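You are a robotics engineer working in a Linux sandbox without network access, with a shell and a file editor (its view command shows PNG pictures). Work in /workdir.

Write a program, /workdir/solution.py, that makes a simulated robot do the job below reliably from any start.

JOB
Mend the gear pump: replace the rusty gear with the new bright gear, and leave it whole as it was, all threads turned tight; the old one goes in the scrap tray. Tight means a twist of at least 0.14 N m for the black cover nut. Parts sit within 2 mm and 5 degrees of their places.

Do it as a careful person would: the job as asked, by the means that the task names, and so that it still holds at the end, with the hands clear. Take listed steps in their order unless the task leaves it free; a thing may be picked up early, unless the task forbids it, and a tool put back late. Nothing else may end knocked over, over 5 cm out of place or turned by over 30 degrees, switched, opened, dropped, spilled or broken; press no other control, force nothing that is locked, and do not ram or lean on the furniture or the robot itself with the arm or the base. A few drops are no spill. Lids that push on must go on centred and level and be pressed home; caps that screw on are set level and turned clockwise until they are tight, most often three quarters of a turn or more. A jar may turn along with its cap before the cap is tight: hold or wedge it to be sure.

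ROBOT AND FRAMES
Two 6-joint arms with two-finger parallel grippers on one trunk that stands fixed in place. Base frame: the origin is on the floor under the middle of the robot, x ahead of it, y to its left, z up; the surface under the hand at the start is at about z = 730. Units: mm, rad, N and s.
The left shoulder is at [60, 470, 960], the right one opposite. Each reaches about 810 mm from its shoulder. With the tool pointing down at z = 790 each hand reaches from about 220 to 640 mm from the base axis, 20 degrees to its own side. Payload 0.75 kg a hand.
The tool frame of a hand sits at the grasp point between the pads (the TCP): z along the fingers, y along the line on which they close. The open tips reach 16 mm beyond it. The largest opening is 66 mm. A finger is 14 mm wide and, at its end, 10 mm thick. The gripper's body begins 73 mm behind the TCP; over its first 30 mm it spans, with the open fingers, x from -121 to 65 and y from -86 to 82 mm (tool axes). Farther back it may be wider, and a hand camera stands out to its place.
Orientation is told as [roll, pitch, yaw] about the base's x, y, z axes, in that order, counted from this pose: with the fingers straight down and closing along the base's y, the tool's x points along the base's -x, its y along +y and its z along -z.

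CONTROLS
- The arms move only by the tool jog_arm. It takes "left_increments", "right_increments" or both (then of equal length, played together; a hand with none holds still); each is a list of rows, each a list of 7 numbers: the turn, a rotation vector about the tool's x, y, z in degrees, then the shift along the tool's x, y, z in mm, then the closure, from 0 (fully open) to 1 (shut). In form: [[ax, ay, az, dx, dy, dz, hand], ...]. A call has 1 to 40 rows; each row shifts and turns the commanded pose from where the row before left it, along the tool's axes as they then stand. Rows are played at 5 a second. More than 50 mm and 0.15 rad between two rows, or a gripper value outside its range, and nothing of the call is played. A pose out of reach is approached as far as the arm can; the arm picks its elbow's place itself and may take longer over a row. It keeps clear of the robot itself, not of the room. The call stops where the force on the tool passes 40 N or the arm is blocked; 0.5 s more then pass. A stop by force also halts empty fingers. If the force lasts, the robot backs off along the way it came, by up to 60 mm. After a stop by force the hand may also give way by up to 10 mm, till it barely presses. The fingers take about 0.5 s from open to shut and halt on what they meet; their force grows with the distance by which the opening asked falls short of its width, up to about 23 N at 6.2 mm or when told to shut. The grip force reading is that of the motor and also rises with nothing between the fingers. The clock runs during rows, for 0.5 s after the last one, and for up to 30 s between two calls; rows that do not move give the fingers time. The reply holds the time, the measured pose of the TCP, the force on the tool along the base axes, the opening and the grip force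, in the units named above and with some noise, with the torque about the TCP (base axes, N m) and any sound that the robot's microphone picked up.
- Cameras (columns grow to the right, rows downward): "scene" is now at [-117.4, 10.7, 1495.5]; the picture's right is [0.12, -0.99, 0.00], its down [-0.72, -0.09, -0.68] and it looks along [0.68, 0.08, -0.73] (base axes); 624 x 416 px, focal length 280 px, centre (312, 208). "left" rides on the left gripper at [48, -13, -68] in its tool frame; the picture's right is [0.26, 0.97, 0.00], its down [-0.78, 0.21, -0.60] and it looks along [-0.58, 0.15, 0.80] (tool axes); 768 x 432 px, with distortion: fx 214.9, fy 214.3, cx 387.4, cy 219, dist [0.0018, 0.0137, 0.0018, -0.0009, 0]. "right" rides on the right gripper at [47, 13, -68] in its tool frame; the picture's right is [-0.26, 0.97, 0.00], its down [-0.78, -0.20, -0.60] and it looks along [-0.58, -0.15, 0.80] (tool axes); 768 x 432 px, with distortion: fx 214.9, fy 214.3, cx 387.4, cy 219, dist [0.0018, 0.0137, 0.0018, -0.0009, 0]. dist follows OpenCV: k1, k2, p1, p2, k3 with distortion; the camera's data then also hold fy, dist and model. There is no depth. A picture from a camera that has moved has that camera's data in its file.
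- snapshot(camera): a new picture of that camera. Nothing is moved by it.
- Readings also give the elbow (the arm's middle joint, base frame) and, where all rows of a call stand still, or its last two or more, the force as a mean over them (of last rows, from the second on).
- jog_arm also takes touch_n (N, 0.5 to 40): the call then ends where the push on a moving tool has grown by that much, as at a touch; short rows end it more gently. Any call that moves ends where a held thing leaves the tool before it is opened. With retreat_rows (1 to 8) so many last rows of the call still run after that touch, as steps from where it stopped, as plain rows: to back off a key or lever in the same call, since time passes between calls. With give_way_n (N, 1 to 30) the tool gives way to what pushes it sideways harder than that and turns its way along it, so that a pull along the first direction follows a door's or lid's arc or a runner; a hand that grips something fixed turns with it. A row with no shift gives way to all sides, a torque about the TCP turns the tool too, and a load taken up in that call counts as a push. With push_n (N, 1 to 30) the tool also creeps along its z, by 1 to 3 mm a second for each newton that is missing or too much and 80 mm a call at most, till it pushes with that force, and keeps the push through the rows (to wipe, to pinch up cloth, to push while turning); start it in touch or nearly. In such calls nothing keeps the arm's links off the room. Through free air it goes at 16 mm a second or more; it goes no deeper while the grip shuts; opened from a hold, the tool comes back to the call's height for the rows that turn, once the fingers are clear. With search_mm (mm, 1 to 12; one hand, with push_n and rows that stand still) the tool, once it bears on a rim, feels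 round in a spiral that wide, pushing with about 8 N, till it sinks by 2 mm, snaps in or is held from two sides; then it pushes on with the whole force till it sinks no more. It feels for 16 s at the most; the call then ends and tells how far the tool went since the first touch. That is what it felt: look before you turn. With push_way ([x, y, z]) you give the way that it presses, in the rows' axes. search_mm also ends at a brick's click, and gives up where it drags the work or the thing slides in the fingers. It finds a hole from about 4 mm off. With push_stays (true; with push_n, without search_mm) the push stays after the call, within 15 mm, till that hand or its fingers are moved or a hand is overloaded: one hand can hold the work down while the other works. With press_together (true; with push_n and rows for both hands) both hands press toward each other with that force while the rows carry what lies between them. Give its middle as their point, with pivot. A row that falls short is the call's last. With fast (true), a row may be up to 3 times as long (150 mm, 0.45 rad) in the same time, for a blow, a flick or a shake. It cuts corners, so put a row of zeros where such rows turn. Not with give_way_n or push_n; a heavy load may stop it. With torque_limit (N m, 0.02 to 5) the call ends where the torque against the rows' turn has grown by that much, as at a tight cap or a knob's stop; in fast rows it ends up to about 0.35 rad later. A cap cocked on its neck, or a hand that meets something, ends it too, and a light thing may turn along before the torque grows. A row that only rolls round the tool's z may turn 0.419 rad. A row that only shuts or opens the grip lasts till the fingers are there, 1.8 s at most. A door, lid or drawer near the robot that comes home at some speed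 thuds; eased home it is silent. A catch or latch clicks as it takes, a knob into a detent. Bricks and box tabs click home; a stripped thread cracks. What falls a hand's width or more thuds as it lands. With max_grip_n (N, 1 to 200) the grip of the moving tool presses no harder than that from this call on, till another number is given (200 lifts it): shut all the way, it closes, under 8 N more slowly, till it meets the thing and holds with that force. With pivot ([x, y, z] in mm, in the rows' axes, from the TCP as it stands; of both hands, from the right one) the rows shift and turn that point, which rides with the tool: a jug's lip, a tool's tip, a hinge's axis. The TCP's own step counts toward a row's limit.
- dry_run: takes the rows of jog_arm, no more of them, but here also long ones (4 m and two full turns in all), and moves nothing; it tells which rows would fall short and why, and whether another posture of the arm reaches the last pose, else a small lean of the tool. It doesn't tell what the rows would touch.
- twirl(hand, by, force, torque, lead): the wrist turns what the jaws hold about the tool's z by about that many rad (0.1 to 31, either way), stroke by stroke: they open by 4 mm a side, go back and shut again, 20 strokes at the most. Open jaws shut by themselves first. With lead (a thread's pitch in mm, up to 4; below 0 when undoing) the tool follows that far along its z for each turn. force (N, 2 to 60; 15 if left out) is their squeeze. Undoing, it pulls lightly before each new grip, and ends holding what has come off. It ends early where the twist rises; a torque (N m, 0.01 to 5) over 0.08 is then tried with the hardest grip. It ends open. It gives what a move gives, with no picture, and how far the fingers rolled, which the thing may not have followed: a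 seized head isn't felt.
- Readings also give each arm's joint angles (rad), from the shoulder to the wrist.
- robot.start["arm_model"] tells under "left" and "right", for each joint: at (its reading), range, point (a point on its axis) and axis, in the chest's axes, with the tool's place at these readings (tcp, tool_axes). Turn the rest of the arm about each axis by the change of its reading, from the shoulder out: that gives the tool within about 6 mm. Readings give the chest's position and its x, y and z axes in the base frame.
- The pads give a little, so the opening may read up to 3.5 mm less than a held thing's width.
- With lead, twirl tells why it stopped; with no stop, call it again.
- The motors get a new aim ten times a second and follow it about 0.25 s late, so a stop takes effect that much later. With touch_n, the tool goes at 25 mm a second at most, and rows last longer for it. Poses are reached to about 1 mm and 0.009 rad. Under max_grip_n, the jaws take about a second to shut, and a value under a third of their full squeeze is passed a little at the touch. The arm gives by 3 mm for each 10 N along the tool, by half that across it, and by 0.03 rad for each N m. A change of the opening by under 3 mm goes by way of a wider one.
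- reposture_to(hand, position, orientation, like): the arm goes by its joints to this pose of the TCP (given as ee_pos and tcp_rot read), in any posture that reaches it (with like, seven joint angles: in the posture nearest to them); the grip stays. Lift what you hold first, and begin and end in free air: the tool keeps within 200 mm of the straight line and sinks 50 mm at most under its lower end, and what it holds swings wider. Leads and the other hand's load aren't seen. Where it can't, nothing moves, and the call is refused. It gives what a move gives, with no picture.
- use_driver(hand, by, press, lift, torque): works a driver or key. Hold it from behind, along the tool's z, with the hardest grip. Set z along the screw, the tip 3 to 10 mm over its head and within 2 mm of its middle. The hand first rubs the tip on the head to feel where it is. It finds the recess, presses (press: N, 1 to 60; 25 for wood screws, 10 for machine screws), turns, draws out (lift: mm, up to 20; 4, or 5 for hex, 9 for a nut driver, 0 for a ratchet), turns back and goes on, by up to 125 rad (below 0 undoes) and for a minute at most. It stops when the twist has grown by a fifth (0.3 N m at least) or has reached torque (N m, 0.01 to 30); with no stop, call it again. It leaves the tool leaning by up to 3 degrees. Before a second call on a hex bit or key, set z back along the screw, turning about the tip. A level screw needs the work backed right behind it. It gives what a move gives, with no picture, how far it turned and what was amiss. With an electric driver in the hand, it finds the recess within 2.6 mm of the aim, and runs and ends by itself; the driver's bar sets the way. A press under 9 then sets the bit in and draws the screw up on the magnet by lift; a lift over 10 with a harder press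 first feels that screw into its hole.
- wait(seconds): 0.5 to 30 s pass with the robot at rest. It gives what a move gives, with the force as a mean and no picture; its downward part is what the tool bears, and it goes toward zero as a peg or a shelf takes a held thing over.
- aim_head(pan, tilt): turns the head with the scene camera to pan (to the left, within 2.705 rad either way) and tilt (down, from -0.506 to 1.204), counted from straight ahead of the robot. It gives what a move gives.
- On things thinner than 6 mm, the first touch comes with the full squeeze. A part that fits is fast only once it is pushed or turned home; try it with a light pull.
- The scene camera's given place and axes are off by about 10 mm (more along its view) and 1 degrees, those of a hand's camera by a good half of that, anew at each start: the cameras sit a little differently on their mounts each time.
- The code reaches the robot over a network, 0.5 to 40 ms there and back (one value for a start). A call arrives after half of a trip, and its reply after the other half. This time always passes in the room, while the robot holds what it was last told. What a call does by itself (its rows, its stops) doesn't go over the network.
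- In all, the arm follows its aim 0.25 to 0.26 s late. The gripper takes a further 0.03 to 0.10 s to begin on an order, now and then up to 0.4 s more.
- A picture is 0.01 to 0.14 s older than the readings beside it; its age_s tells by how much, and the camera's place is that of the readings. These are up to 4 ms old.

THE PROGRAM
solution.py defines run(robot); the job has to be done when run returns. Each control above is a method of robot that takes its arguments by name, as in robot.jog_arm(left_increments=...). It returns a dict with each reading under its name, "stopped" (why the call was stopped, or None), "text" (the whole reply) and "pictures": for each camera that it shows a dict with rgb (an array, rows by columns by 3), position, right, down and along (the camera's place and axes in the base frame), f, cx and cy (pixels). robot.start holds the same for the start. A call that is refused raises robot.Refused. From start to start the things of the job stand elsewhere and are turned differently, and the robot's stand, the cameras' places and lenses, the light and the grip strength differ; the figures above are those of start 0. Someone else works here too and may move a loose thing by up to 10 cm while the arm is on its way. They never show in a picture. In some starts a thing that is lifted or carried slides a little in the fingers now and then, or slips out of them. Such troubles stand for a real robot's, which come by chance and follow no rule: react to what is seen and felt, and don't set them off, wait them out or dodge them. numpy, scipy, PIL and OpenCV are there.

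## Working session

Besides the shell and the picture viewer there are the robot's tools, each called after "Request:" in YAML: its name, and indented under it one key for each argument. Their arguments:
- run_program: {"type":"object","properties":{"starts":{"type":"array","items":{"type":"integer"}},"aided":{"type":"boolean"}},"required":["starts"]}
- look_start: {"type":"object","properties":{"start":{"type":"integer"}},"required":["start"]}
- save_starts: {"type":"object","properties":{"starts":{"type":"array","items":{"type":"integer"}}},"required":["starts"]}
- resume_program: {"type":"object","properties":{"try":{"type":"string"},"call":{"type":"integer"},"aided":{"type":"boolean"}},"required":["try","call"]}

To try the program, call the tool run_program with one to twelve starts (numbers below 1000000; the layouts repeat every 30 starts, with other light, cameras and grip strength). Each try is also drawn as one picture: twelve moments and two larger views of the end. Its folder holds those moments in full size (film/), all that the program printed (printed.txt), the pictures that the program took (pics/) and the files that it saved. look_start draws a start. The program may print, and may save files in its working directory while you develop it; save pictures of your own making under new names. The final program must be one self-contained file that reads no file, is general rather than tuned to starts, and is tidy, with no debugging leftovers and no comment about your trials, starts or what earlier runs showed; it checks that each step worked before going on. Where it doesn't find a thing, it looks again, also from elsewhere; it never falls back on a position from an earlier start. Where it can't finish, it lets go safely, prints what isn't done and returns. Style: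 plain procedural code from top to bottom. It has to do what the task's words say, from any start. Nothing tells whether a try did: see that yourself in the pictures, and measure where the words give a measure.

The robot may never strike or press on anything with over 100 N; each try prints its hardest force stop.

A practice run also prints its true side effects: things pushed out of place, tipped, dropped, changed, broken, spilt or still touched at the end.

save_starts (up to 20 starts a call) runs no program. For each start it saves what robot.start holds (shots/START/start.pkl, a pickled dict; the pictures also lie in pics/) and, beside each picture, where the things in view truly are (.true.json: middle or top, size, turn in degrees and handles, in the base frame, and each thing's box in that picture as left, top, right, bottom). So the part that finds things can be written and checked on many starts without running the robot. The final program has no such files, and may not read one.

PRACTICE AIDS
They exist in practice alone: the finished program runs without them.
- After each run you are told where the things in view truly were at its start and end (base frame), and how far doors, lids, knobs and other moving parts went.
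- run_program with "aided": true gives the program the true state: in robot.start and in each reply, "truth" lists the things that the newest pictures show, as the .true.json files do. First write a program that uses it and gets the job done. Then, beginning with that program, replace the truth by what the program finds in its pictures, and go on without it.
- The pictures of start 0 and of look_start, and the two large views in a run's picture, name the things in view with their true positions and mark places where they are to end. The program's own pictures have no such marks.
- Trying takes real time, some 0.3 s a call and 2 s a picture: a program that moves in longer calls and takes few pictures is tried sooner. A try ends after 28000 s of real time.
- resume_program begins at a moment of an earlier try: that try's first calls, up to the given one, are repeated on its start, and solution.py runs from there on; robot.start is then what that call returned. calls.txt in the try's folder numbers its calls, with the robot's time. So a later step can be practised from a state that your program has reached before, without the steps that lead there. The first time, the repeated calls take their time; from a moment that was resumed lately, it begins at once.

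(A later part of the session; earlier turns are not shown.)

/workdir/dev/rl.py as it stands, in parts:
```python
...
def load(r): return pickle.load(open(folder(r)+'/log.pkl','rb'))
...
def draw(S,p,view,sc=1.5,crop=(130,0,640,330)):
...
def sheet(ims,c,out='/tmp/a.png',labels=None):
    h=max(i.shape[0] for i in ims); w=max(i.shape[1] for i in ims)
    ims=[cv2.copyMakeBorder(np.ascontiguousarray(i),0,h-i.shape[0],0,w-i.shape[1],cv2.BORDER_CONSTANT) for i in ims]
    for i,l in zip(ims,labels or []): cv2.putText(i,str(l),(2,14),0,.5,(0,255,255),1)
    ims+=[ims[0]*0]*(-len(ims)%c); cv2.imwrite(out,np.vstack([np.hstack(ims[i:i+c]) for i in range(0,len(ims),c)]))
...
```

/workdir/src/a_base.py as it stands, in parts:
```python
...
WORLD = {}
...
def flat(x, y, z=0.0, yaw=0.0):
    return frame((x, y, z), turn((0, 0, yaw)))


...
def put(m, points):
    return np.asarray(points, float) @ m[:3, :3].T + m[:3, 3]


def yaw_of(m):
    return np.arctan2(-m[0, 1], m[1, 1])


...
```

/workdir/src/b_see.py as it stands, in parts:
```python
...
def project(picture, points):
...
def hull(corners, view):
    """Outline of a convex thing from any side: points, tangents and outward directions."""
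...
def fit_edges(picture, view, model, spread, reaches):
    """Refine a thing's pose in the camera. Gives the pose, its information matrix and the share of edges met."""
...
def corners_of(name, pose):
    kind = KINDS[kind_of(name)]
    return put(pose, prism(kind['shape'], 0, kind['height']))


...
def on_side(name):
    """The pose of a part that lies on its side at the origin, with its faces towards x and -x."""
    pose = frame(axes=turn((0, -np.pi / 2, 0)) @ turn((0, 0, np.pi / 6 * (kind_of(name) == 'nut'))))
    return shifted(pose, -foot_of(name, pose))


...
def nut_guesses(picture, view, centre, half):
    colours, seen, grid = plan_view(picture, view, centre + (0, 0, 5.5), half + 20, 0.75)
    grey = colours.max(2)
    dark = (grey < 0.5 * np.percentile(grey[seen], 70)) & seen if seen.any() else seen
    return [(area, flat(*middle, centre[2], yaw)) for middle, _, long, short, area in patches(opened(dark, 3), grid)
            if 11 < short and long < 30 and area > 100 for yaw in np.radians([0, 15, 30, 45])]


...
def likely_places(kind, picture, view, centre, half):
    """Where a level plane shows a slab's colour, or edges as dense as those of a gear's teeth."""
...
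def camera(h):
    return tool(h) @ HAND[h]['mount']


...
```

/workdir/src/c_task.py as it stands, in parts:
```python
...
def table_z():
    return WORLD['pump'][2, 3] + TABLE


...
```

```bash
cd /workdir; for f in build.py hook.py full.py e19.py e18.py rl.py side.py ed.py digest.py; do echo "=== $f"; cat dev/$f; done
```

```text
=== build.py
import sys,glob,zlib,base64,pickle,re
# usage: build.py experiment.py [mark.pkl]
src=''.join(open(f).read() for f in sorted(glob.glob('/workdir/src/*.py')))
src=re.sub(r'#D ','',src).replace('def run(robot)','def job(robot)')
blob=None
if len(sys.argv)>2:
    raw=open(sys.argv[2],'rb').read(); blob=base64.b64encode(zlib.compress(raw)).decode(); print('resume at call',pickle.loads(raw)[2])
open('/workdir/solution.py','w').write(src+open('/workdir/dev/hook.py').read()+'\n'+open(sys.argv[1]).read()+'\nRESUME = %r\n'%blob)
=== hook.py

# ---- development hook
import pickle, zlib, base64, traceback, time as _time, copy
np.set_printoptions(precision=2, suppress=True, linewidth=200)
LOG = []; COUNT = [0]; NOTES = []
_call = call
def call(name, **args):
    reply = _call(name, **args); COUNT[0] += 1
    r = {k: v for k, v in reply.items() if k != 'pictures'}
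    if reply.get('pictures'):
        r['pictures'] = {c: {k: (cv2.imencode('.png', np.asarray(v))[1] if k == 'rgb' else v) for k, v in p.items()} for c, p in reply['pictures'].items()}
    LOG.append(dict(n=COUNT[0], name=name, args=args, reply=r, stack=[f.name for f in traceback.extract_stack()[-8:-1]],
                    state=pickle.dumps(({h: {k: v for k, v in d.items() if k != 'views'} for h, d in HAND.items()}, {k: v for k, v in WORLD.items() if k != 'bench'})) if name == 'snapshot' else None,
                    aim={h: HAND[h].get('aim') for h in HAND}, tool={h: tool(h) for h in HAND}))
    return reply
def say(*a):
    NOTES.append('%d: ' % COUNT[0] + ' '.join(str(np.round(x, 2)) if isinstance(x, (float, np.floating)) else str(x) for x in a))
def mark(name):
    pickle.dump((HAND, WORLD, COUNT[0]), open('mark_%s.pkl' % name, 'wb')); say('MARK', name)
def restore(robot, blob):
    hands, world, COUNT[0] = pickle.loads(zlib.decompress(base64.b64decode(blob)))
    LINK['robot'] = robot; WORLD.clear(); WORLD.update(world)
    for h in HAND: HAND[h].clear(); HAND[h].update(hands[h])
    note(robot.start)
def run(robot):
    t0 = _time.process_time()
    try:
        if RESUME: restore(robot, RESUME)
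        LOG.append(dict(n=0,name='start',args={},reply={'truth':robot.start.get('truth')},stack=[],state=None)); truth('x')
        main(robot)
    except Exception:
        say(traceback.format_exc()); print(traceback.format_exc()[-600:])
    finally:
        pickle.dump(LOG, open('log.pkl', 'wb')); open('notes.txt', 'w').write('\n'.join(NOTES) + '\n')
        print('calls', COUNT[0], 'cpu', round(_time.process_time() - t0))
U=np.array([1,1,1,57.3,57.3,57.3])
def rel(h='left'):
    m=inv(WORLD['pump'])@tool(h); return np.r_[m[:3,3],np.degrees(Rot.from_matrix(m[:3,:3]@DOWN).as_rotvec())]
def truth(name):
    key={'new gear':'bright gear','old gear':'rusty gear','cover':'pump cover'}.get(name,name.split()[-1])
    for e in LOG[::-1]:
        if e['reply'].get('truth'):
            t=e['reply']['truth']; t=t['things'] if isinstance(t,dict) else t
            for x in t:
                if x['name'].endswith('gear housing') and 'P' not in TRUE: TRUE['P']=np.array(x['centre'])-(0,0,14.7)
            return ['%s y%d t%d'%((np.array(x['centre'])-TRUE.get('P',0)).round().astype(int).tolist(),x.get('yaw'),x.get('tilt',0)) for x in t if 'centre' in x and x['name'].endswith(key)]
TRUE={}
=== full.py
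def main(robot): job(robot)
=== e19.py
_glide = glide
PLAN = {}
def glide(h, *poses, **kw):
    load = HAND[h]['load']
    if load and len(poses) == 3 and PLAN.get(load) and norm(gap(poses[-1], tool(h))[:2]) > 80:
        PLAN[load] -= 1
        if PLAN[load] == 0:
            a, b = poses[:2]; whole = gap(b, a); wish = RNG[0].uniform(20, 95)
            mids = [frame(a[:3, 3] + whole[:3] * f, turn(whole[3:] * f) @ a[:3, :3]) for f in np.linspace(0.02, 0.98, 40)]
            mid = min(mids, key=lambda m: abs(norm((m[:3, 3] - WORLD['pump'][:3, 3])[:2]) - wish))
            _glide(h, a, mid, **kw); jaws(h, KINDS[kind_of(load)]['opening'] + 8 * (kind_of(load) == 'nut')); say('DROP', load, rel(h)); mark('drop_' + load.split()[0])
            return 'dropped'
    return _glide(h, *poses, **kw)
RNG = []
def main(robot):
    RNG.append(np.random.default_rng(int(abs(robot.start['left_ee_pos'][0]) * 10)))
    PLAN.update({'cover': int(RNG[0].integers(1, 3)), 'housing': int(RNG[0].integers(1, 3)), 'third nut': 1, 'second nut': 2})
    job(robot)
=== e18.py
def main(robot):
    rng = np.random.default_rng(int(abs(robot.start['left_ee_pos'][0]) * 10))
    set_up(robot); get_ready(); find_new_gear(); pump = WORLD['pump']; name = 'new gear'; choices = grips('gear', TOOTH / 2)
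    mark('ready')
    for k in range(3):
        get_hold(name, grips('gear', TOOTH / 2, (0.7,)))
        hand = HAND['left']; mid = middle_of(name, hand['held'])
        r = turn((0, 1, 0)); cands = [frame(mid) @ frame(axes=turn((0, s * np.pi / 2, 0))) @ frame(-mid) @ hand['held'] for s in (-1, 1)]
        hand['held'] = min(cands, key=lambda c: c[2, 2]); hand['held'] = shifted(hand['held'], hand['held'][:3, 2] * -5)
        wish = put(pump, (rng.uniform(-160, -70), rng.uniform(-200, 220), 0)); wy = rng.uniform(-3.1, 3.1)
        spot = bare_spot((33, 33), lambda places: norm((places - wish)[:, :2], axis=1))
        poses = [(abs(by), bringing('left', spot + (0, 0, 8), wy + by), wy + by) for by in np.arange(-10, 11) * 0.3]
        poses = [p for p in poses if p[1] is not None and clearance(p[1], 54, None) > 4 and reaches('left', raised(p[1], 70)) and tilt_of(p[1] @ hand['held']) < 0.4]
        if not poses:
            say('RESULT no pose'); return
        _, pose, yaw = min(poses, key=lambda p: p[0])
        travel('left', raised(pose, 20)); sink('left', pose); 
        part = let_go('left'); WORLD['parts'][name] = flat(*part[:2, 3], table_z())
        hand_picture('left'); say('RESULT laid', truth(name)); mark('drop%d' % k)
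        n0 = COUNT[0]
        try:
            get_hold(name, choices)
        except Trouble as t:
            say('RESULT failed', t, truth(name)); return
        say('RESULT got', k, COUNT[0] - n0, 'calls; tilt', 57.3 * tilt_of(tool('left') @ HAND['left']['held']), truth(name))
        set_down('left')
    clear_hands()
=== rl.py
import sys,pickle,numpy as np,cv2,glob,os,re,types
np.set_printoptions(precision=2,suppress=True,linewidth=220)
def lib():
    src=''.join(open(f).read() for f in sorted(glob.glob('/workdir/src/*.py')))
    m=types.ModuleType('S'); m.say=print; m.mark=lambda n:None; exec(compile(re.sub(r'#D ','',src),'lib','exec'),m.__dict__); open('/tmp/lib.py','w').write(src); return m
def folder(r): return r if os.path.isdir(str(r)) else sorted(glob.glob('/workdir/runs/%s*'%r))[0]
def load(r): return pickle.load(open(folder(r)+'/log.pkl','rb'))
def pic(S,e):
    hands,world=pickle.loads(e['state'])
    for h in hands: S.HAND[h].clear(); S.HAND[h].update(hands[h],views=[])
    S.WORLD.clear(); S.WORLD.update(world)
    c=e['args']['camera']; p=dict(e['reply']['pictures'][c]); p['rgb']=cv2.imdecode(p['rgb'],1); p['image']=p['rgb'].astype(np.float32)
    if c!='scene' and 'mount' in S.HAND[c]: S.hide_fingers(c,p)
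    return p
def draw(S,p,view,sc=1.5,crop=(130,0,640,330)):
    l,t,r,b=crop; im=cv2.resize(p['rgb'][t:b,l:r,::-1].copy(),None,fx=sc,fy=sc,interpolation=cv2.INTER_CUBIC)
    f=lambda u:tuple((((u-[l,t]+.5)*sc-.5)*8).round().astype(int).tolist())
    if 'met' in p:
        P,E,ok=p['met']; U=S.project(p,S.put(view,P))
        for u,e,o in zip(U,E,ok):
            cv2.circle(im,f(u),8,(0,255,0) if o else (0,0,255),-1,cv2.LINE_AA,3)
            if not o: cv2.line(im,f(u),f(e),(255,0,255),1,cv2.LINE_AA,3)
    return im
def sheet(ims,c,out='/tmp/a.png',labels=None):
    h=max(i.shape[0] for i in ims); w=max(i.shape[1] for i in ims)
    ims=[cv2.copyMakeBorder(np.ascontiguousarray(i),0,h-i.shape[0],0,w-i.shape[1],cv2.BORDER_CONSTANT) for i in ims]
    for i,l in zip(ims,labels or []): cv2.putText(i,str(l),(2,14),0,.5,(0,255,255),1)
    ims+=[ims[0]*0]*(-len(ims)%c); cv2.imwrite(out,np.vstack([np.hstack(ims[i:i+c]) for i in range(0,len(ims),c)]))
if __name__=='__main__':
    L=load(sys.argv[1]); a,b=int(sys.argv[2]),int(sys.argv[3]); h=sys.argv[4] if len(sys.argv)>4 else 'left'; mode=sys.argv[5] if len(sys.argv)>5 else 'c'
    S=lib(); pq=None
    for e in L:
        r=e['reply']
        if h+'_joint angles' not in r:
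            if a<=e['n']<=b: print(e['n'],'snap',e['args']['camera'])
            continue
        q=np.array(r[h+'_joint angles'])[[0,1,3,4,5,6]]
        if a<=e['n']<=b:
            rows=e['args'].get(h+'_increments',[]); opt={k:v for k,v in e['args'].items() if 'increments' not in k}
            if mode=='j': print(e['n'],e['stack'][-3:-1],len(rows),'q',q,'dq',np.round((q-(pq if pq is not None else q))*1000),'lag before',np.round((e['aim'][h]-(pq if pq is not None else q))*1000))
            else: print(e['n'],e['name'][:5],e['stack'][-2],len(rows),'P',e['tool'][h][:3,3].round(1),np.degrees(S.Rot.from_matrix(e['tool'][h][:3,:3]@S.DOWN).as_rotvec()).round(1),'F',r[h+'_ft_force'],'T',r[h+'_wrist_torque'],'w',r[h+'_grip_width'],r[h+'_grasp_force'],opt or '',r['stopped'] or '',[l for l in r['text'].split('\n') if not re.match('(time|left|right|chest|head|truth)',l)] or '')
        pq=q
=== side.py
import sys,time; sys.path.insert(0,'/workdir/dev'); from rl import *
from numpy.linalg import inv,norm
S=lib(); S.truth=lambda n:''; out=[]; S.say=lambda *a:out.append(a)
for r,name,a,b in (('030_start207','housing',588,650),('030_start208','third nut',334,400),('030_start212','third nut',332,400)):
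    L=load(r); P=[np.array(x['centre'])-(0,0,14.7) for x in L[0]['reply']['truth'] if x['name'].endswith('gear housing')][0]
    for e in L:
        if e['name']!='snapshot' or not a<=e['n']<=b or e['args']['camera']=='scene': continue
        p=pic(S,e); h=e['args']['camera']; T=[(np.array(x['centre'])-P,x['yaw']) for x in e['reply']['truth'] if x['name'].endswith(name.split()[-1]) and x.get('tilt',0)==90]
        t0=time.time(); f=S.see_on_side(name,p,inv(S.camera(h)),np.r_[S.tool(h)[:2,3],S.table_z()],190)
        f=[x for x in f if S.may_be(name,x[1])]
        u=S.project(p,S.put(inv(S.camera(h))@S.WORLD['pump'],T[0][0])).round() if T else ''
        print(r[9:],e['n'],T,u,'%.1fs'%(time.time()-t0),[(round(float(s),2),S.put(inv(S.WORLD['pump']),S.middle_of(name,q)).round().tolist(),round(np.degrees(np.arctan2(q[1,2],q[0,2]))%180)) for s,q in sorted(f,key=lambda x:-x[0])[:3]])
=== ed.py
import re
def sub(f,a,b,n=1):
    p='/workdir/src/'+f+'.py'; s=open(p).read()
    assert s.count(a)>=1,(f,a[:60])
    assert n==0 or s.count(a)==n,(f,a[:60],s.count(a))
    open(p,'w').write(s.replace(a,b))
def fun(f,name,new):
    """replace a whole top-level function"""
    p='/workdir/src/'+f+'.py'; s=open(p).read()
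    m=re.search(r'^def %s\(.*?(?=^\S|\Z)'%name,s,re.S|re.M) and re.search(r'^def %s\([^\n]*\n(?:[ \t][^\n]*\n|\n)*'%name,s+'\n',re.M)
    assert m,name
    open(p,'w').write(s[:m.start()]+(new.strip('\n')+'\n\n\n' if new.strip() else '')+s[m.end():])
=== digest.py
import sys,glob,re
for d in sorted(glob.glob('/workdir/runs/%s*'%sys.argv[1])):
    try: L=open(d+'/notes.txt').read().split('\n')
    except OSError: print(d,'no notes'); continue
    cnt=lambda k:sum(k in l for l in L)
    print('==',d[14:],'lowered',[sum('lowered '+n in l for l in L) for n in ('new gear','housing','cover')],'on stud',cnt('nut on stud'),'at grip',cnt('at grip'),'set down',cnt('set down'),'twists',cnt('twists ['),'fail',cnt('twists fail'),'regrip',cnt('regrip'),'blind',sum('sight' in l and ' [] ' in l[:40] for l in L),'noload',sum(' load ' in l and 'None' in l for l in L))
    for i,l in enumerate(L):
        if 'LOST' in l or 'Error' in l or 'Trouble' in l: print('    ',l[:200])
        if 'MARK gear_in' in l: print('     gear',re.findall(r"\['.*",L[i-1]))
```

```bash
cd /workdir; python dev/build.py dev/full.py; python -m pyflakes solution.py 2>/dev/null | head; cp -r src /tmp/src_031; du -sh runs; df -h . | tail -1
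```

```text
9.7G	runs
/dev/vda        252G   12G   70G  15% /
```

Request:
run_program:
  starts: [214,215,216,217]
  aided: true

```text
start 214: the program ran to its end; ended at 1659 s after 1014 calls; force stops 0; side effects: none; picture: runs/032_start214/film.png
truly, at the start (base frame, mm): bright gear middle [417.0, -73.0, 764.0], turned -78.0 degrees; blue gear housing middle [475.0, 120.0, 792.0], turned -90.0 degrees; gold pump cover middle [475.0, 120.0, 814.0], turned -90.0 degrees; black cover nut middle [475.0, 166.0, 827.0], turned -90.0 degrees; black cover nut middle [492.0, 77.0, 827.0], turned -90.0 degrees; scrap tray top [575.0, -168.0, 734.0], turned -12.0 degrees; gear carton middle [417.0, -73.0, 740.0], turned -78.0 degrees; forged piston middle [365.0, -291.0, 791.0], turned -90.0 degrees; scrap tray middle [575.0, -168.0, 744.0], turned -12.0 degrees; yellow nut driver middle [545.0, 280.0, 804.0], turned -90.0 degrees; red pin button middle [365.0, -397.0, 747.0], turned 90.0 degrees; steel wrist pin middle [365.0, -445.0, 769.0], turned 90.0 degrees
truly, at the end (base frame, mm): blue gear housing middle [475.0, 120.0, 792.0], turned -90.0 degrees; gold pump cover middle [475.0, 121.0, 814.0], turned -90.0 degrees; black cover nut middle [475.0, 166.0, 827.0], turned 128.0 degrees; black cover nut middle [458.0, 77.0, 827.0], turned -162.0 degrees; black cover nut middle [493.0, 77.0, 827.0], turned 131.0 degrees; rusty gear middle [577.0, -167.0, 748.0], turned 48.0 degrees; scrap tray top [576.0, -168.0, 734.0], turned -12.0 degrees; forged piston middle [365.0, -291.0, 791.0], turned -90.0 degrees; steel wrist pin middle [365.0, -445.0, 769.0], turned 90.0 degrees; red pin button middle [365.0, -397.0, 747.0],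 turned 90.0 degrees; black guide plate middle [343.0, 528.0, 764.0], turned -90.0 degrees; rocker stud middle [335.0, 588.0, 761.0], turned 90.0 degrees; rocker stud middle [335.0, 624.0, 761.0], turned 90.0 degrees; yellow nut driver middle [545.0, 280.0, 804.0], turned -90.0 degrees; silver spring retainer middle [335.0, 665.0, 758.0], turned 90.0 degrees; gear carton middle [417.0, -73.0, 740.0], turned -78.0 degrees
The first nut stands 0.28 N m, as read at the wrist.
The second nut stands 0.26 N m, as read at the wrist.
The third nut stands 0.28 N m, as read at the wrist.
The pump is mended.
calls 1014 cpu 255

start 215: the program ran to its end; ended at 1481 s after 961 calls; force stops 0; side effects: none; picture: runs/032_start215/film.png
truly, at the start (base frame, mm): bright gear middle [441.0, -162.0, 764.0], turned -68.0 degrees; blue gear housing middle [425.0, 70.0, 792.0], turned -90.0 degrees; gold pump cover middle [425.0, 70.0, 814.0], turned -90.0 degrees; black cover nut middle [425.0, 116.0, 827.0], turned -90.0 degrees; black cover nut middle [407.0, 27.0, 827.0], turned -90.0 degrees; black cover nut middle [442.0, 27.0, 827.0], turned -90.0 degrees; scrap tray top [266.0, -137.0, 734.0], turned -71.0 degrees; yellow nut driver middle [495.0, 230.0, 804.0], turned -90.0 degrees; scrap tray middle [266.0, -137.0, 744.0], turned -71.0 degrees; gear carton middle [441.0, -162.0, 740.0], turned -68.0 degrees; forged piston middle [315.0, -341.0, 791.0], turned -90.0 degrees; black guide plate middle [293.0, 478.0, 764.0], turned -90.0 degrees; gear pump leaflet middle [678.0, -27.0, 863.0], turned -84.0 degrees; rocker stud middle [285.0, 538.0, 761.0], turned 90.0 degrees; red pin button middle [315.0, -447.0, 747.0], turned 90.0 degrees
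truly, at the end (base frame, mm): blue gear housing middle [425.0, 70.0, 792.0], turned -90.0 degrees; gold pump cover middle [426.0, 70.0, 814.0], turned -90.0 degrees; black cover nut middle [425.0, 116.0, 827.0], turned 131.0 degrees; black cover nut middle [408.0, 27.0, 827.0], turned -111.0 degrees; black cover nut middle [443.0, 27.0, 827.0], turned 129.0 degrees; rusty gear middle [265.0, -134.0, 748.0], turned 16.0 degrees; scrap tray top [266.0, -130.0, 734.0], turned -71.0 degrees; forged piston middle [315.0, -341.0, 791.0], turned -90.0 degrees; black guide plate middle [293.0, 478.0, 764.0], turned -90.0 degrees; red pin button middle [315.0, -447.0, 747.0], turned 90.0 degrees; steel wrist pin middle [315.0, -495.0, 769.0], turned 90.0 degrees; rocker stud middle [285.0, 538.0, 761.0], turned 90.0 degrees; rocker stud middle [285.0, 574.0, 761.0], turned 90.0 degrees; scrap tray middle [266.0, -130.0, 744.0], turned -71.0 degrees; yellow nut driver middle [495.0, 230.0, 804.0], turned -90.0 degrees; silver spring retainer middle [285.0, 615.0, 758.0], turned 90.0 degrees
The first nut stands 0.29 N m, as read at the wrist.
The second nut stands 0.26 N m, as read at the wrist.
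The third nut stands 0.29 N m, as read at the wrist.
The pump is mended.
calls 961 cpu 141

start 216: the program ran to its end; ended at 1407 s after 894 calls; force stops 0; side effects: none; picture: runs/032_start216/film.png
truly, at the start (base frame, mm): bright gear middle [475.0, -93.0, 764.0], turned -56.0 degrees; blue gear housing middle [425.0, 71.0, 792.0], turned -90.0 degrees; gold pump cover middle [425.0, 71.0, 814.0], turned -90.0 degrees; black cover nut middle [425.0, 116.0, 827.0], turned -90.0 degrees; black cover nut middle [407.0, 27.0, 827.0], turned -90.0 degrees; black cover nut middle [442.0, 27.0, 827.0], turned -90.0 degrees; scrap tray top [273.0, -126.0, 734.0], turned -94.0 degrees; yellow nut driver middle [495.0, 230.0, 804.0], turned -90.0 degrees; scrap tray middle [273.0, -126.0, 744.0], turned -94.0 degrees; gear carton middle [475.0, -93.0, 740.0], turned -56.0 degrees; forged piston middle [315.0, -341.0, 791.0], turned -90.0 degrees; gear pump leaflet middle [666.0, 48.0, 863.0], turned -91.0 degrees; black guide plate middle [293.0, 478.0, 764.0], turned -90.0 degrees
truly, at the end (base frame, mm): blue gear housing middle [425.0, 70.0, 792.0], turned -90.0 degrees; gold pump cover middle [425.0, 70.0, 814.0], turned -90.0 degrees; black cover nut middle [425.0, 116.0, 827.0], turned 135.0 degrees; black cover nut middle [407.0, 27.0, 827.0], turned 129.0 degrees; black cover nut middle [442.0, 27.0, 827.0], turned 132.0 degrees; rusty gear middle [272.0, -125.0, 748.0], turned 18.0 degrees; scrap tray top [273.0, -126.0, 734.0], turned -94.0 degrees; forged piston middle [315.0, -341.0, 791.0], turned -90.0 degrees; black guide plate middle [293.0, 478.0, 764.0], turned -90.0 degrees; red pin button middle [315.0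, -447.0, 747.0], turned 90.0 degrees; steel wrist pin middle [315.0, -495.0, 769.0], turned 90.0 degrees; rocker stud middle [285.0, 538.0, 761.0], turned 90.0 degrees; rocker stud middle [285.0, 574.0, 761.0], turned 90.0 degrees; scrap tray middle [273.0, -126.0, 744.0], turned -94.0 degrees; silver spring retainer middle [285.0, 615.0, 758.0], turned 90.0 degrees; yellow nut driver middle [495.0, 230.0, 804.0], turned -90.0 degrees
The first nut stands 0.27 N m, as read at the wrist.
The second nut stands 0.30 N m, as read at the wrist.
The third nut stands 0.27 N m, as read at the wrist.
The pump is mended.
calls 894 cpu 163

start 217: the program ran to its end; ended at 1483 s after 960 calls; force stops 0; side effects: none; picture: runs/032_start217/film.png
truly, at the start (base frame, mm): bright gear middle [521.0, -64.0, 764.0], turned -84.0 degrees; blue gear housing middle [425.0, 70.0, 792.0], turned -90.0 degrees; gold pump cover middle [425.0, 70.0, 814.0], turned -90.0 degrees; black cover nut middle [425.0, 116.0, 827.0], turned -90.0 degrees; black cover nut middle [407.0, 27.0, 827.0], turned -90.0 degrees; scrap tray top [326.0, -78.0, 734.0], turned -105.0 degrees; scrap tray middle [326.0, -78.0, 744.0], turned -105.0 degrees; yellow nut driver middle [495.0, 230.0, 804.0], turned -90.0 degrees; forged piston middle [315.0, -341.0, 791.0], turned -90.0 degrees; gear carton middle [521.0, -64.0, 740.0], turned -84.0 degrees; black guide plate middle [293.0, 478.0, 764.0], turned -90.0 degrees; gear pump leaflet middle [707.0, 32.0, 863.0], turned -85.0 degrees; red pin button middle [315.0, -447.0, 747.0], turned 90.0 degrees
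truly, at the end (base frame, mm): blue gear housing middle [425.0, 70.0, 792.0], turned -90.0 degrees; gold pump cover middle [425.0, 70.0, 814.0], turned -90.0 degrees; black cover nut middle [425.0, 116.0, 827.0], turned 134.0 degrees; black cover nut middle [407.0, 27.0, 827.0], turned 174.0 degrees; black cover nut middle [442.0, 27.0, 827.0], turned 129.0 degrees; rusty gear middle [332.0, -82.0, 748.0], turned 8.0 degrees; scrap tray top [326.0, -78.0, 734.0], turned -105.0 degrees; forged piston middle [315.0, -341.0, 791.0], turned -90.0 degrees; black guide plate middle [293.0, 478.0, 764.0], turned -90.0 degrees; red pin button middle [315.0, -447.0, 747.0], turned 90.0 degrees; steel wrist pin middle [315.0, -495.0, 769.0], turned 90.0 degrees; rocker stud middle [285.0, 538.0, 761.0], turned 90.0 degrees; rocker stud middle [285.0, 574.0, 761.0], turned 90.0 degrees; yellow nut driver middle [495.0, 230.0, 804.0], turned -90.0 degrees; silver spring retainer middle [285.0, 615.0, 758.0], turned 90.0 degrees; scrap tray middle [326.0, -78.0, 744.0], turned -105.0 degrees
The first nut stands 0.26 N m, as read at the wrist.
The second nut stands 0.29 N m, as read at the wrist.
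The third nut stands 0.26 N m, as read at the wrist.
The pump is mended.
calls 960 cpu 180
```

```bash
cd /workdir; python dev/digest.py 032; for s in 214 215 217; do echo == $s; awk '/MARK cover_on/{f=1} f' runs/032_start$s/notes.txt | grep -E "nut on stud|twists|run down" | cut -c1-230; done
```

```text
== 032_start214 lowered [1, 2, 1] on stud 3 at grip 13 set down 9 twists 6 fail 0 regrip 2 blind 2 noload 1
     gear ["['[0, 16, 15] y-90 t0', '[0, -16, 15] y179 t0']"]
     654: LOST cover [-67.68 148.58  88.83   0.12   2.5  -34.66] ['[-100, 216, -18] y-35 t90']
== 032_start215 lowered [1, 1, 1] on stud 3 at grip 11 set down 8 twists 6 fail 0 regrip 5 blind 2 noload 0
     510: LOST new gear [-117.45  -72.35   96.62   -0.14   -0.12  -22.91] ['[0, 16, 15] y-90 t0', '[-149, -100, -33] y-91 t0']
     gear ["['[0, 16, 15] y-90 t0', '[0, -16, 15] y-145 t0']"]
== 032_start216 lowered [1, 1, 2] on stud 3 at grip 10 set down 7 twists 6 fail 0 regrip 2 blind 1 noload 0
     gear ["['[0, 15, 15] y-90 t0', '[0, -17, 15] y180 t0']"]
== 032_start217 lowered [1, 2, 1] on stud 3 at grip 11 set down 7 twists 6 fail 0 regrip 9 blind 2 noload 0
     73: LOST new gear [-144.57  -30.3     2.71   15.41   -6.75  135.29] ['[-147, -27, -33] y-44 t0']
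     gear ["['[0, 16, 15] y-91 t0', '[0, -16, 15] y-107 t0']"]
== 214
776: nut on stud [-0.68 -0.62 49.65] [ 1.5 -1.8 11.2]
788: run down 599.6 12.3 [   0.12   45.54   66.96    0.13   -0.02 -165.5 ] 0.04
792: run down 899.31 12.0 [   0.27   45.89   67.24    0.18    0.15 -165.37] -0.02
796: run down 1199.37 12.1 [  -0.39   45.91   65.93   -0.11    0.21 -165.5 ] 0.0
800: run down 1499.09 12.2 [  -0.34   45.42   63.87   -0.21    0.1  -164.99] 0.03
806: run down 1798.28 12.1 [   0.3    45.88   62.8     0.12    0.21 -164.85] 0.02
811: run down 2097.77 12.0 [   0.47   45.94   62.76    0.13   -0.02 -164.24] 0.02
820: twists [0.   0.07 0.13 0.22 0.26 0.29] 12.15 12.4 [-0.1  45.65 63.31 -0.    0.1  35.3 ]
820: run down 2198.32 12.4 [-0.1  45.65 63.31 -0.    0.1  35.3 ] 0.29
827: twists [0.   0.32 0.34] 12.15 12.3 [ 0.22 45.15 64.82 -0.29  0.13 95.36]
827: run down 2200.73 12.3 [ 0.22 45.15 64.82 -0.29  0.13 95.36] 0.34
862: nut on stud [ 0.35 -0.15 50.43] [-4.1  3.2  5.3]
876: run down 599.2 12.2 [ -17.64  -43.49   66.72    0.09    0.43 -174.1 ] 0.07
885: run down 898.45 12.1 [ -18.7   -44.01   66.02    0.27    0.24 -173.88] 0.07
889: run down 1198.11 12.1 [ -17.7   -43.97   66.54    0.5    -0.26 -173.74] 0.05
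894: run down 1497.48 12.2 [ -18.8   -44.45   64.32    0.2     0.06 -173.16] -0.01
898: run down 1797.37 12.1 [ -19.54  -44.26   63.15   -0.04    0.07 -173.14] 0.01
903: run down 2097.02 12.3 [ -16.31  -43.21   64.86    0.67   -0.22 -172.44] 0.07
914: twists [0.   0.1  0.21 0.23 0.27 0.25] 12.1 12.1 [-18.47 -43.55  63.73   0.05  -0.06 -11.34]
914: run down 2235.74 12.1 [-18.47 -43.55  63.73   0.05  -0.06 -11.34] 0.25
922: twists [0.   0.19 0.3  0.31] 12.1 12.3 [-17.2  -43.72  63.04   0.07   0.05  45.3 ]
922: run down 2240.04 12.3 [-17.2  -43.72  63.04   0.07   0.05  45.3 ] 0.31
962: nut on stud [ 0.18 -0.25 50.65] [ 9.  -8.4  3. ]
973: run down 599.83 12.0 [  17.93  -43.35   65.05    0.02   -0.11 -172.56] 0.01
977: run down 899.08 12.1 [  17.67  -43.12   65.64   -0.1     0.02 -171.82] 0.05
982: run down 1198.51 12.1 [  18.92  -43.18   66.79    0.57   -0.18 -171.26] 0.03
986: run down 1498.17 12.0 [  18.49  -43.33   67.33    0.56   -0.43 -171.02] -0.01
990: run down 1797.6 12.1 [  17.98  -43.39   64.13    0.14   -0.23 -170.44] 0.04
994: run down 2097.2 12.3 [  18.26  -43.65   64.7     0.31   -0.42 -169.64] 0.02
1002: twists [0.   0.06 0.21 0.27 0.29] 12.1 12.4 [ 17.48 -43.04  63.31   0.07   0.2  -19.8 ]
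1002: run down 2247.48 12.4 [ 17.48 -43.04  63.31   0.07   0.2  -19.8 ] 0.29
1009: twists [0.   0.18 0.21 0.28 0.3 ] 12.1 12.4 [ 17.46 -43.48  64.96  -0.31  -0.02  36.87]
1009: run down 2253.5 12.4 [ 17.46 -43.48  64.96  -0.31  -0.02  36.87] 0.3
== 215
698: nut on stud [ 0.35  0.91 50.97] [-1.4  0.6  6.6]
711: run down 599.31 12.1 [   0.61   46.38   68.34    0.09   -0.07 -176.95] 0.03
716: run down 898.57 12.0 [   1.21   46.3    67.83    0.33   -0.08 -176.48] 0.01
720: run down 1198.05 12.2 [   0.2    45.89   66.82    0.15    0.11 -176.82] -0.01
725: run down 1497.54 12.6 [   1.58   46.2    66.28    0.51   -0.16 -176.1 ] 0.02
729: run down 1797.2 12.2 [   0.97   46.54   64.72    0.26   -0.03 -173.39] -0.03
734: run down 2096.68 12.0 [   0.97   46.54   64.72    0.26   -0.03 -172.98] 0.01
744: twists [0.   0.04 0.13 0.18 0.25 0.33] 12.15 12.4 [-0.84 45.45 64.9  -0.18  0.11 37.34]
744: run down 2186.58 12.4 [-0.84 45.45 64.9  -0.18  0.11 37.34] 0.33
752: twists [0.   0.31 0.26] 12.15 12.7 [ 0.16 44.69 66.28 -0.33  0.17 95.64]
752: run down 2189.44 12.7 [ 0.16 44.69 66.28 -0.33  0.17 95.64] 0.26
798: nut on stud [-0.55 -0.98 50.32] [-8.2  8.2  6.7]
810: run down 599.83 12.3 [-18.06 -43.62  68.06   0.13   0.16 175.39] 0.02
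815: run down 899.26 12.0 [-17.62 -43.55  67.02   0.17  -0.16 176.17] -0.02
823: run down 1198.8 12.4 [-18.53 -44.2   64.96   0.05  -0.02 176.46] -0.01
827: run down 1498.57 12.1 [-18.66 -44.04  65.84   0.16  -0.16 176.8 ] 0.0
832: run down 1797.77 11.9 [-17.95 -43.75  64.96   0.19   0.09 178.03] 0.05
837: run down 2097.25 12.4 [-18.44 -43.67  64.13   0.08  -0.34 178.67] -0.02
847: twists [0.   0.08 0.26 0.24 0.28] 12.1 12.1 [-18.58 -43.72  62.32   0.02  -0.06  37.96]
847: run down 2178.16 12.1 [-18.58 -43.72  62.32   0.02  -0.06  37.96] 0.28
853: twists [0.   0.2  0.24 0.34] 12.1 12.5 [-18.65 -44.33  64.96   0.06   0.07  95.  ]
853: run down 2182.74 12.5 [-18.65 -44.33  64.96   0.06   0.07  95.  ] 0.34
893: nut on stud [-0.67 -0.5  50.6 ] [-6.4  5.5  4.8]
903: run down 599.49 12.4 [ 17.69 -43.45  67.61  -0.36  -0.08 177.7 ] 0.02
922: run down 898.97 12.3 [ 17.46 -43.8   68.8   -0.23   0.04 178.23] 0.03
926: run down 1198.97 12.3 [ 17.03 -43.28  66.12  -0.11  -0.1  178.  ] 0.02
930: run down 1498.63 12.2 [ 17.22 -43.49  63.8   -0.05  -0.17 178.23] 0.03
934: run down 1798.17 12.3 [ 17.19 -42.85  64.03  -0.25  -0.21 178.67] -0.02
939: run down 2097.48 11.9 [ 16.88 -43.69  62.29  -0.04   0.09 179.62] -0.01
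951: twists [0.   0.03 0.1  0.17 0.26 0.33] 12.3 12.6 [ 16.8  -43.26  65.55   0.15   0.    35.45]
951: run down 2181.54 12.6 [ 16.8  -43.26  65.55   0.15   0.    35.45] 0.33
956: twists [0.   0.27 0.3 ] 12.3 12.5 [ 16.71 -44.36  63.77  -0.14  -0.15  96.  ]
956: run down 2183.94 12.5 [ 16.71 -44.36  63.77  -0.14  -0.15  96.  ] 0.3
== 217
697: nut on stud [ 0.03 -0.22 50.13] [-1.7  0.9 11.7]
708: run down 599.6 12.1 [  -1.39   45.59   68.61    0.04    0.06 -176.38] 0.05
713: run down 899.08 12.1 [  -0.51   46.14   67.56    0.16   -0.07 -175.58] 0.05
718: run down 1198.46 12.2 [  -0.52   45.89   66.55    0.1    -0.12 -175.15] 0.03
723: run down 1498.05 12.6 [   0.4    46.66   64.54    0.1    -0.   -174.49] 0.01
728: run down 1797.43 12.2 [  -0.47   46.23   64.27   -0.25   -0.21 -172.14] 0.03
733: run down 2096.85 12.4 [  -0.41   45.78   63.03   -0.02    0.   -171.89] 0.03
742: twists [0.   0.16 0.25 0.24 0.28] 12.2 12.2 [ -0.69  45.63  62.21  -0.09  -0.01 -18.12]
742: run down 2183.14 12.2 [ -0.69  45.63  62.21  -0.09  -0.01 -18.12] 0.28
748: twists [0.   0.21 0.32] 12.2 12.5 [-0.49 45.1  65.09 -0.14  0.1  41.23]
748: run down 2185.55 12.5 [-0.49 45.1  65.09 -0.14  0.1  41.23] 0.32
782: nut on stud [-0.65 -0.18 51.28] [-6.   5.4  6.5]
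793: run down 599.43 12.4 [-17.31 -42.65  66.58   0.02  -0.48 175.  ] 0.01
797: run down 899.03 12.4 [-16.12 -43.27  67.68  -0.43   0.06 175.45] 0.0
802: run down 1198.57 12.4 [-18.85 -43.12  64.88   0.32  -0.58 176.  ] 0.05
806: run down 1497.77 12.1 [-16.9  -43.18  65.12  -0.27  -0.14 177.12] -0.01
812: run down 1796.91 12.2 [-16.78 -43.34  65.99  -0.27  -0.14 178.09] 0.04
816: run down 2096.68 12.1 [-17.29 -42.68  64.    -0.05  -0.42 178.32] 0.01
826: twists [0.   0.1  0.22 0.2  0.18 0.29 0.28] 12.3 12.2 [-18.98 -43.4   63.47   0.26   0.46  22.93]
826: run down 2192.37 12.2 [-18.98 -43.4   63.47   0.26   0.46  22.93] 0.28
832: twists [0.   0.2  0.29 0.3 ] 12.3 12.5 [-18.34 -43.22  63.63   0.09   0.14  80.08]
832: run down 2196.38 12.5 [-18.34 -43.22  63.63   0.09   0.14  80.08] 0.3
870: nut on stud [ 0.04  0.54 51.22] [ 3.7 -5.9  5. ]
892: run down 599.49 12.5 [ 17.12 -43.15  67.17  -0.01   0.03 177.75] -0.03
901: run down 898.97 12.0 [ 18.25 -43.55  66.35  -0.33  -0.01 178.42] 0.01
911: run down 1198.34 12.1 [ 17.45 -43.54  66.02  -0.07   0.1  178.96] -0.03
915: run down 1498.28 12.1 [ 17.69 -43.51  66.35  -0.08  -0.03 179.01] 0.05
919: run down 1797.54 12.3 [ 17.76 -42.98  65.41  -0.27  -0.08 179.34] 0.02
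923: run down 2097.02 12.0 [ 18.15 -43.44  63.37  -0.39   0.06 179.91] 0.03
943: twists [0.   0.04 0.12 0.16 0.22 0.3 ] 12.1 12.7 [ 16.31 -44.33  65.09  -0.18  -0.02  36.12]
943: run down 2181.36 12.7 [ 16.31 -44.33  65.09  -0.18  -0.02  36.12] 0.3
955: twists [0.   0.03 0.12 0.33 0.27] 12.1 12.3 [ 17.09 -44.62  66.61  -0.28  -0.02  96.61]
955: run down 2187.09 12.3 [ 17.09 -44.62  66.61  -0.28  -0.02  96.61] 0.27
```

```bash
cd /workdir; cat > /tmp/t1.py <<'E'
import sys,time; sys.path.insert(0,'/workdir/dev'); from rl import *
from numpy.linalg import inv,norm
S=lib(); S.truth=lambda n:''; S.say=lambda *a:None
L=load('030_start207'); P=[np.array(x['centre'])-(0,0,14.7) for x in L[0]['reply']['truth'] if x['name'].endswith('gear housing')][0]
ims=[];lab=[]
for e in L:
    if e['n'] in (601,603,615,617,621,625):
        p=pic(S,e); h=e['args']['camera']; view=inv(S.camera(h))
        T=[x for x in e['reply']['truth'] if x['name'].endswith('housing')][0]
        c=S.put(S.WORLD['pump'],np.array(T['centre'])-P)
        pl=S.likely_places('housing',p,view,np.r_[c[:2],S.table_z()+29],130)
        print(e['n'],T['centre'],T['yaw'],T.get('tilt'),c,[x.round() for x in pl])
        corners=S.corners_of('housing',S.on_side('housing'))
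        best=None
        for place in pl:
          for hd in np.arange(12)*np.pi/12:
            seen,_,share=S.fit_edges(p,view@S.flat(*place[:2],S.table_z(),hd),lambda v:[('blue',S.hull(corners,v),p['hidden'])],np.array([10,10,.5,.004,.004,.3]),(16,10,6,4,2,2))
            if best is None or share>best[0]: best=(share,seen,p['met'])
        if best:
            p['met']=best[2]; print('  ',best[0],(inv(view)@best[1])[:3,3],np.degrees(S.yaw_of(inv(view)@best[1])))
        ims.append(draw(S,p,best[1] if best else view,1.0,(0,0,768,432))); lab.append(e['n'])
sheet(ims,2,labels=lab)
E
python /tmp/t1.py
```

```text
601 [228.0, 103.0, 759.0] -112.0 90 [228.58 102.17 758.41] [array([222., 111., 758.])]
   0.4745762711864407 [215.7  107.99 729.62] 157.963720067446
603 [228.0, 103.0, 759.0] -112.0 90 [228.58 102.17 758.41] [array([234., 100., 758.])]
   0.417910447761194 [235.72  99.7  729.93] 158.2976302006524
615 [228.0, 103.0, 759.0] -112.0 90 [228.58 102.17 758.41] [array([245., 115., 758.])]
   0.22448979591836735 [244.85 100.33 729.5 ] 2.088388805545364
617 [228.0, 103.0, 759.0] -112.0 90 [228.58 102.17 758.41] []
621 [228.0, 103.0, 759.0] -112.0 90 [228.58 102.17 758.41] [array([230., 114., 758.])]
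   0.6833333333333333 [228.31 103.27 729.36] 158.40820545207424
625 [228.0, 103.0, 759.0] -112.0 90 [228.58 102.17 758.41] []
```

View /tmp/a.png

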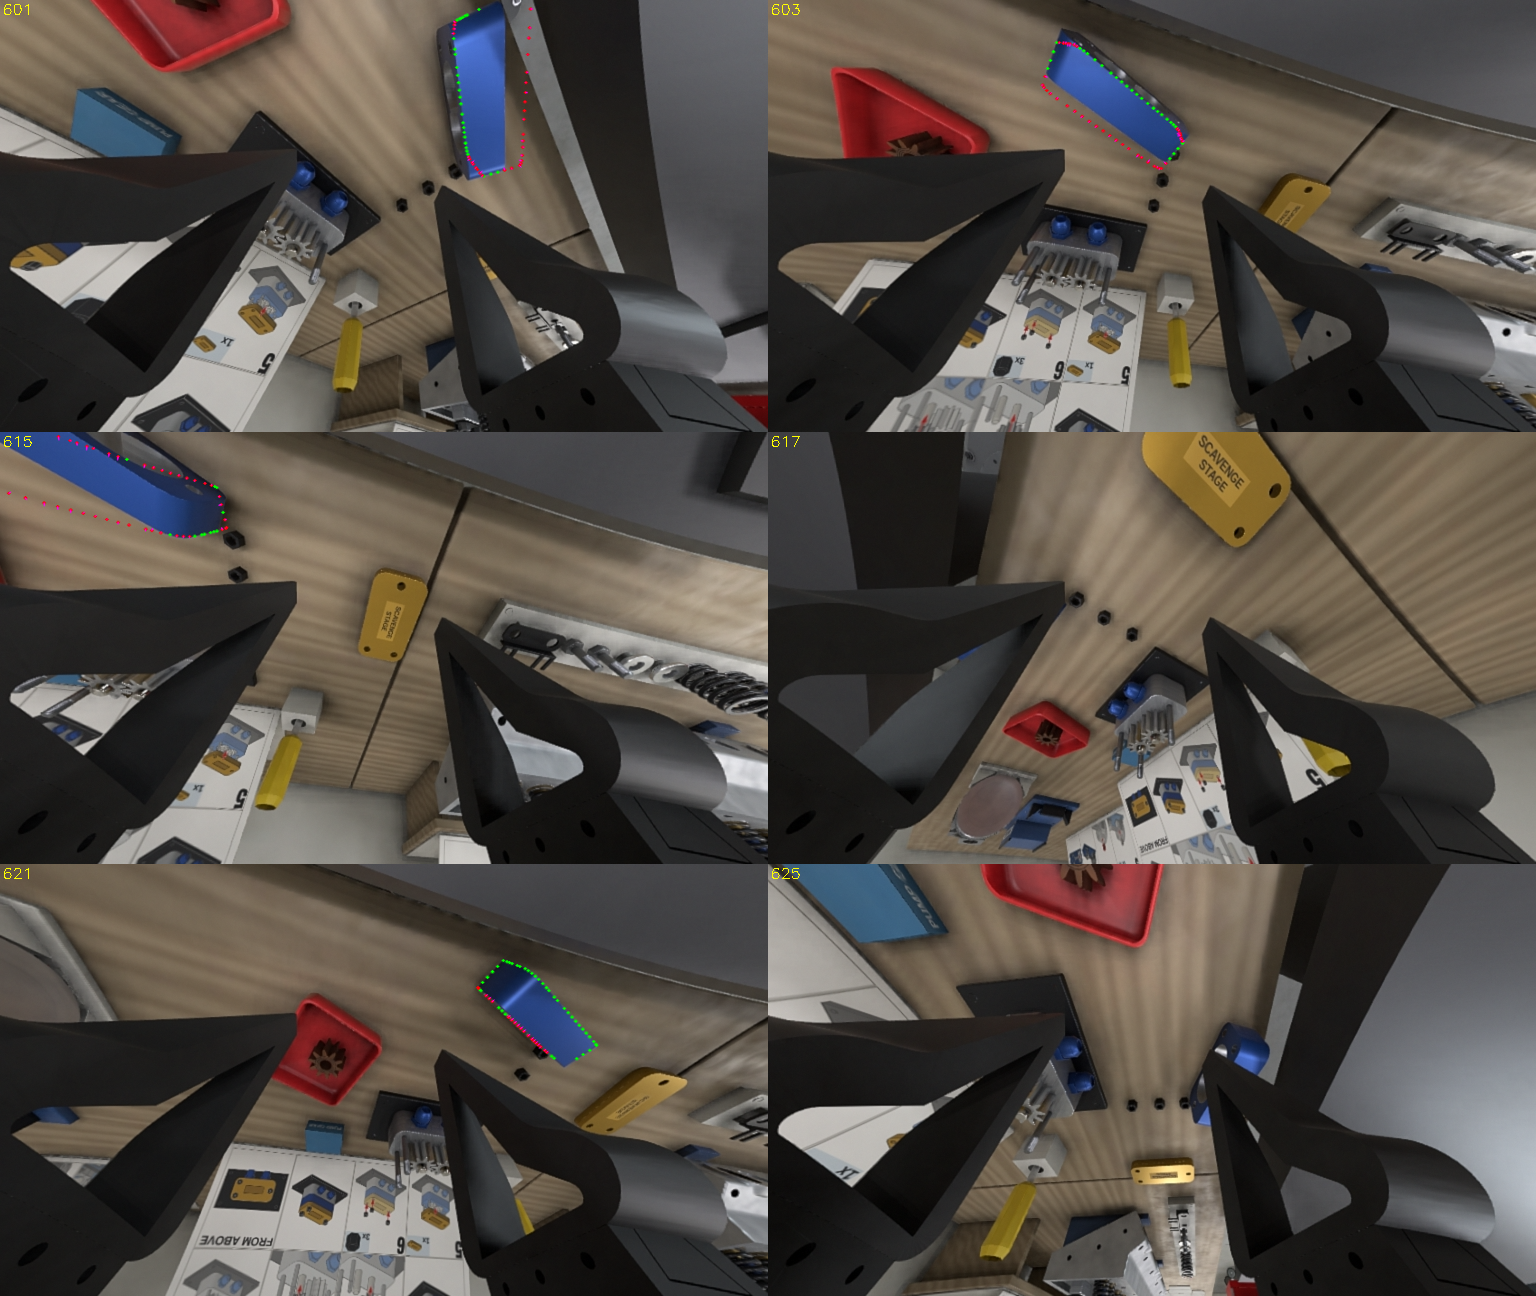

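```bash
cd /workdir; cat > /tmp/t2.py <<'E'
import sys,time; sys.path.insert(0,'/workdir/dev'); from rl import *
from numpy.linalg import inv,norm
S=lib(); S.truth=lambda n:''; S.say=lambda *a:None
L=load('030_start208'); P=[np.array(x['centre'])-(0,0,14.7) for x in L[0]['reply']['truth'] if x['name'].endswith('gear housing')][0]
ims=[];lab=[]
for e in L:
    if e['name']=='snapshot' and 334<=e['n']<=400 and e['args']['camera']!='scene':
        p=pic(S,e); h=e['args']['camera']; view=inv(S.camera(h))
        T=[x for x in e['reply']['truth'] if x['name'].endswith('nut') and x.get('tilt')==90]
        if not T: continue
        T=T[0]; c=S.put(S.WORLD['pump'],np.array(T['centre'])-P)
        u=S.project(p,S.put(view,c)).round().astype(int)
        g=S.nut_guesses(p,view,np.r_[c[:2],S.table_z()],130)[::4]
        print(e['n'],T['centre'],u,norm(S.put(view,c)).round(),[x[1][:2,3].round() for x in g])
        im=cv2.copyMakeBorder(p['rgb'][...,::-1],60,60,60,60,0)[u[1]:u[1]+120,u[0]:u[0]+120]
        if im.shape[:2]==(120,120): ims.append(cv2.resize(im,None,fx=2,fy=2)); lab.append(e['n'])
sheet(ims,5,labels=lab)
E
python /tmp/t2.py
```

```text
343 [198.0, 50.0, 736.0] [697 -69] 255.0 [array([334., 154.]), array([298., 154.])]
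347 [198.0, 50.0, 736.0] [501  90] 209.0 [array([335., 154.]), array([276., -21.])]
349 [198.0, 50.0, 736.0] [310  38] 214.0 [array([334., 154.]), array([298., 155.]), array([281., -35.])]
351 [198.0, 50.0, 736.0] [252  65] 214.0 [array([334., 153.]), array([299., 154.])]
395 [198.0, 50.0, 736.0] [-26  85] 423.0 [array([334., 155.]), array([298., 155.])]
```

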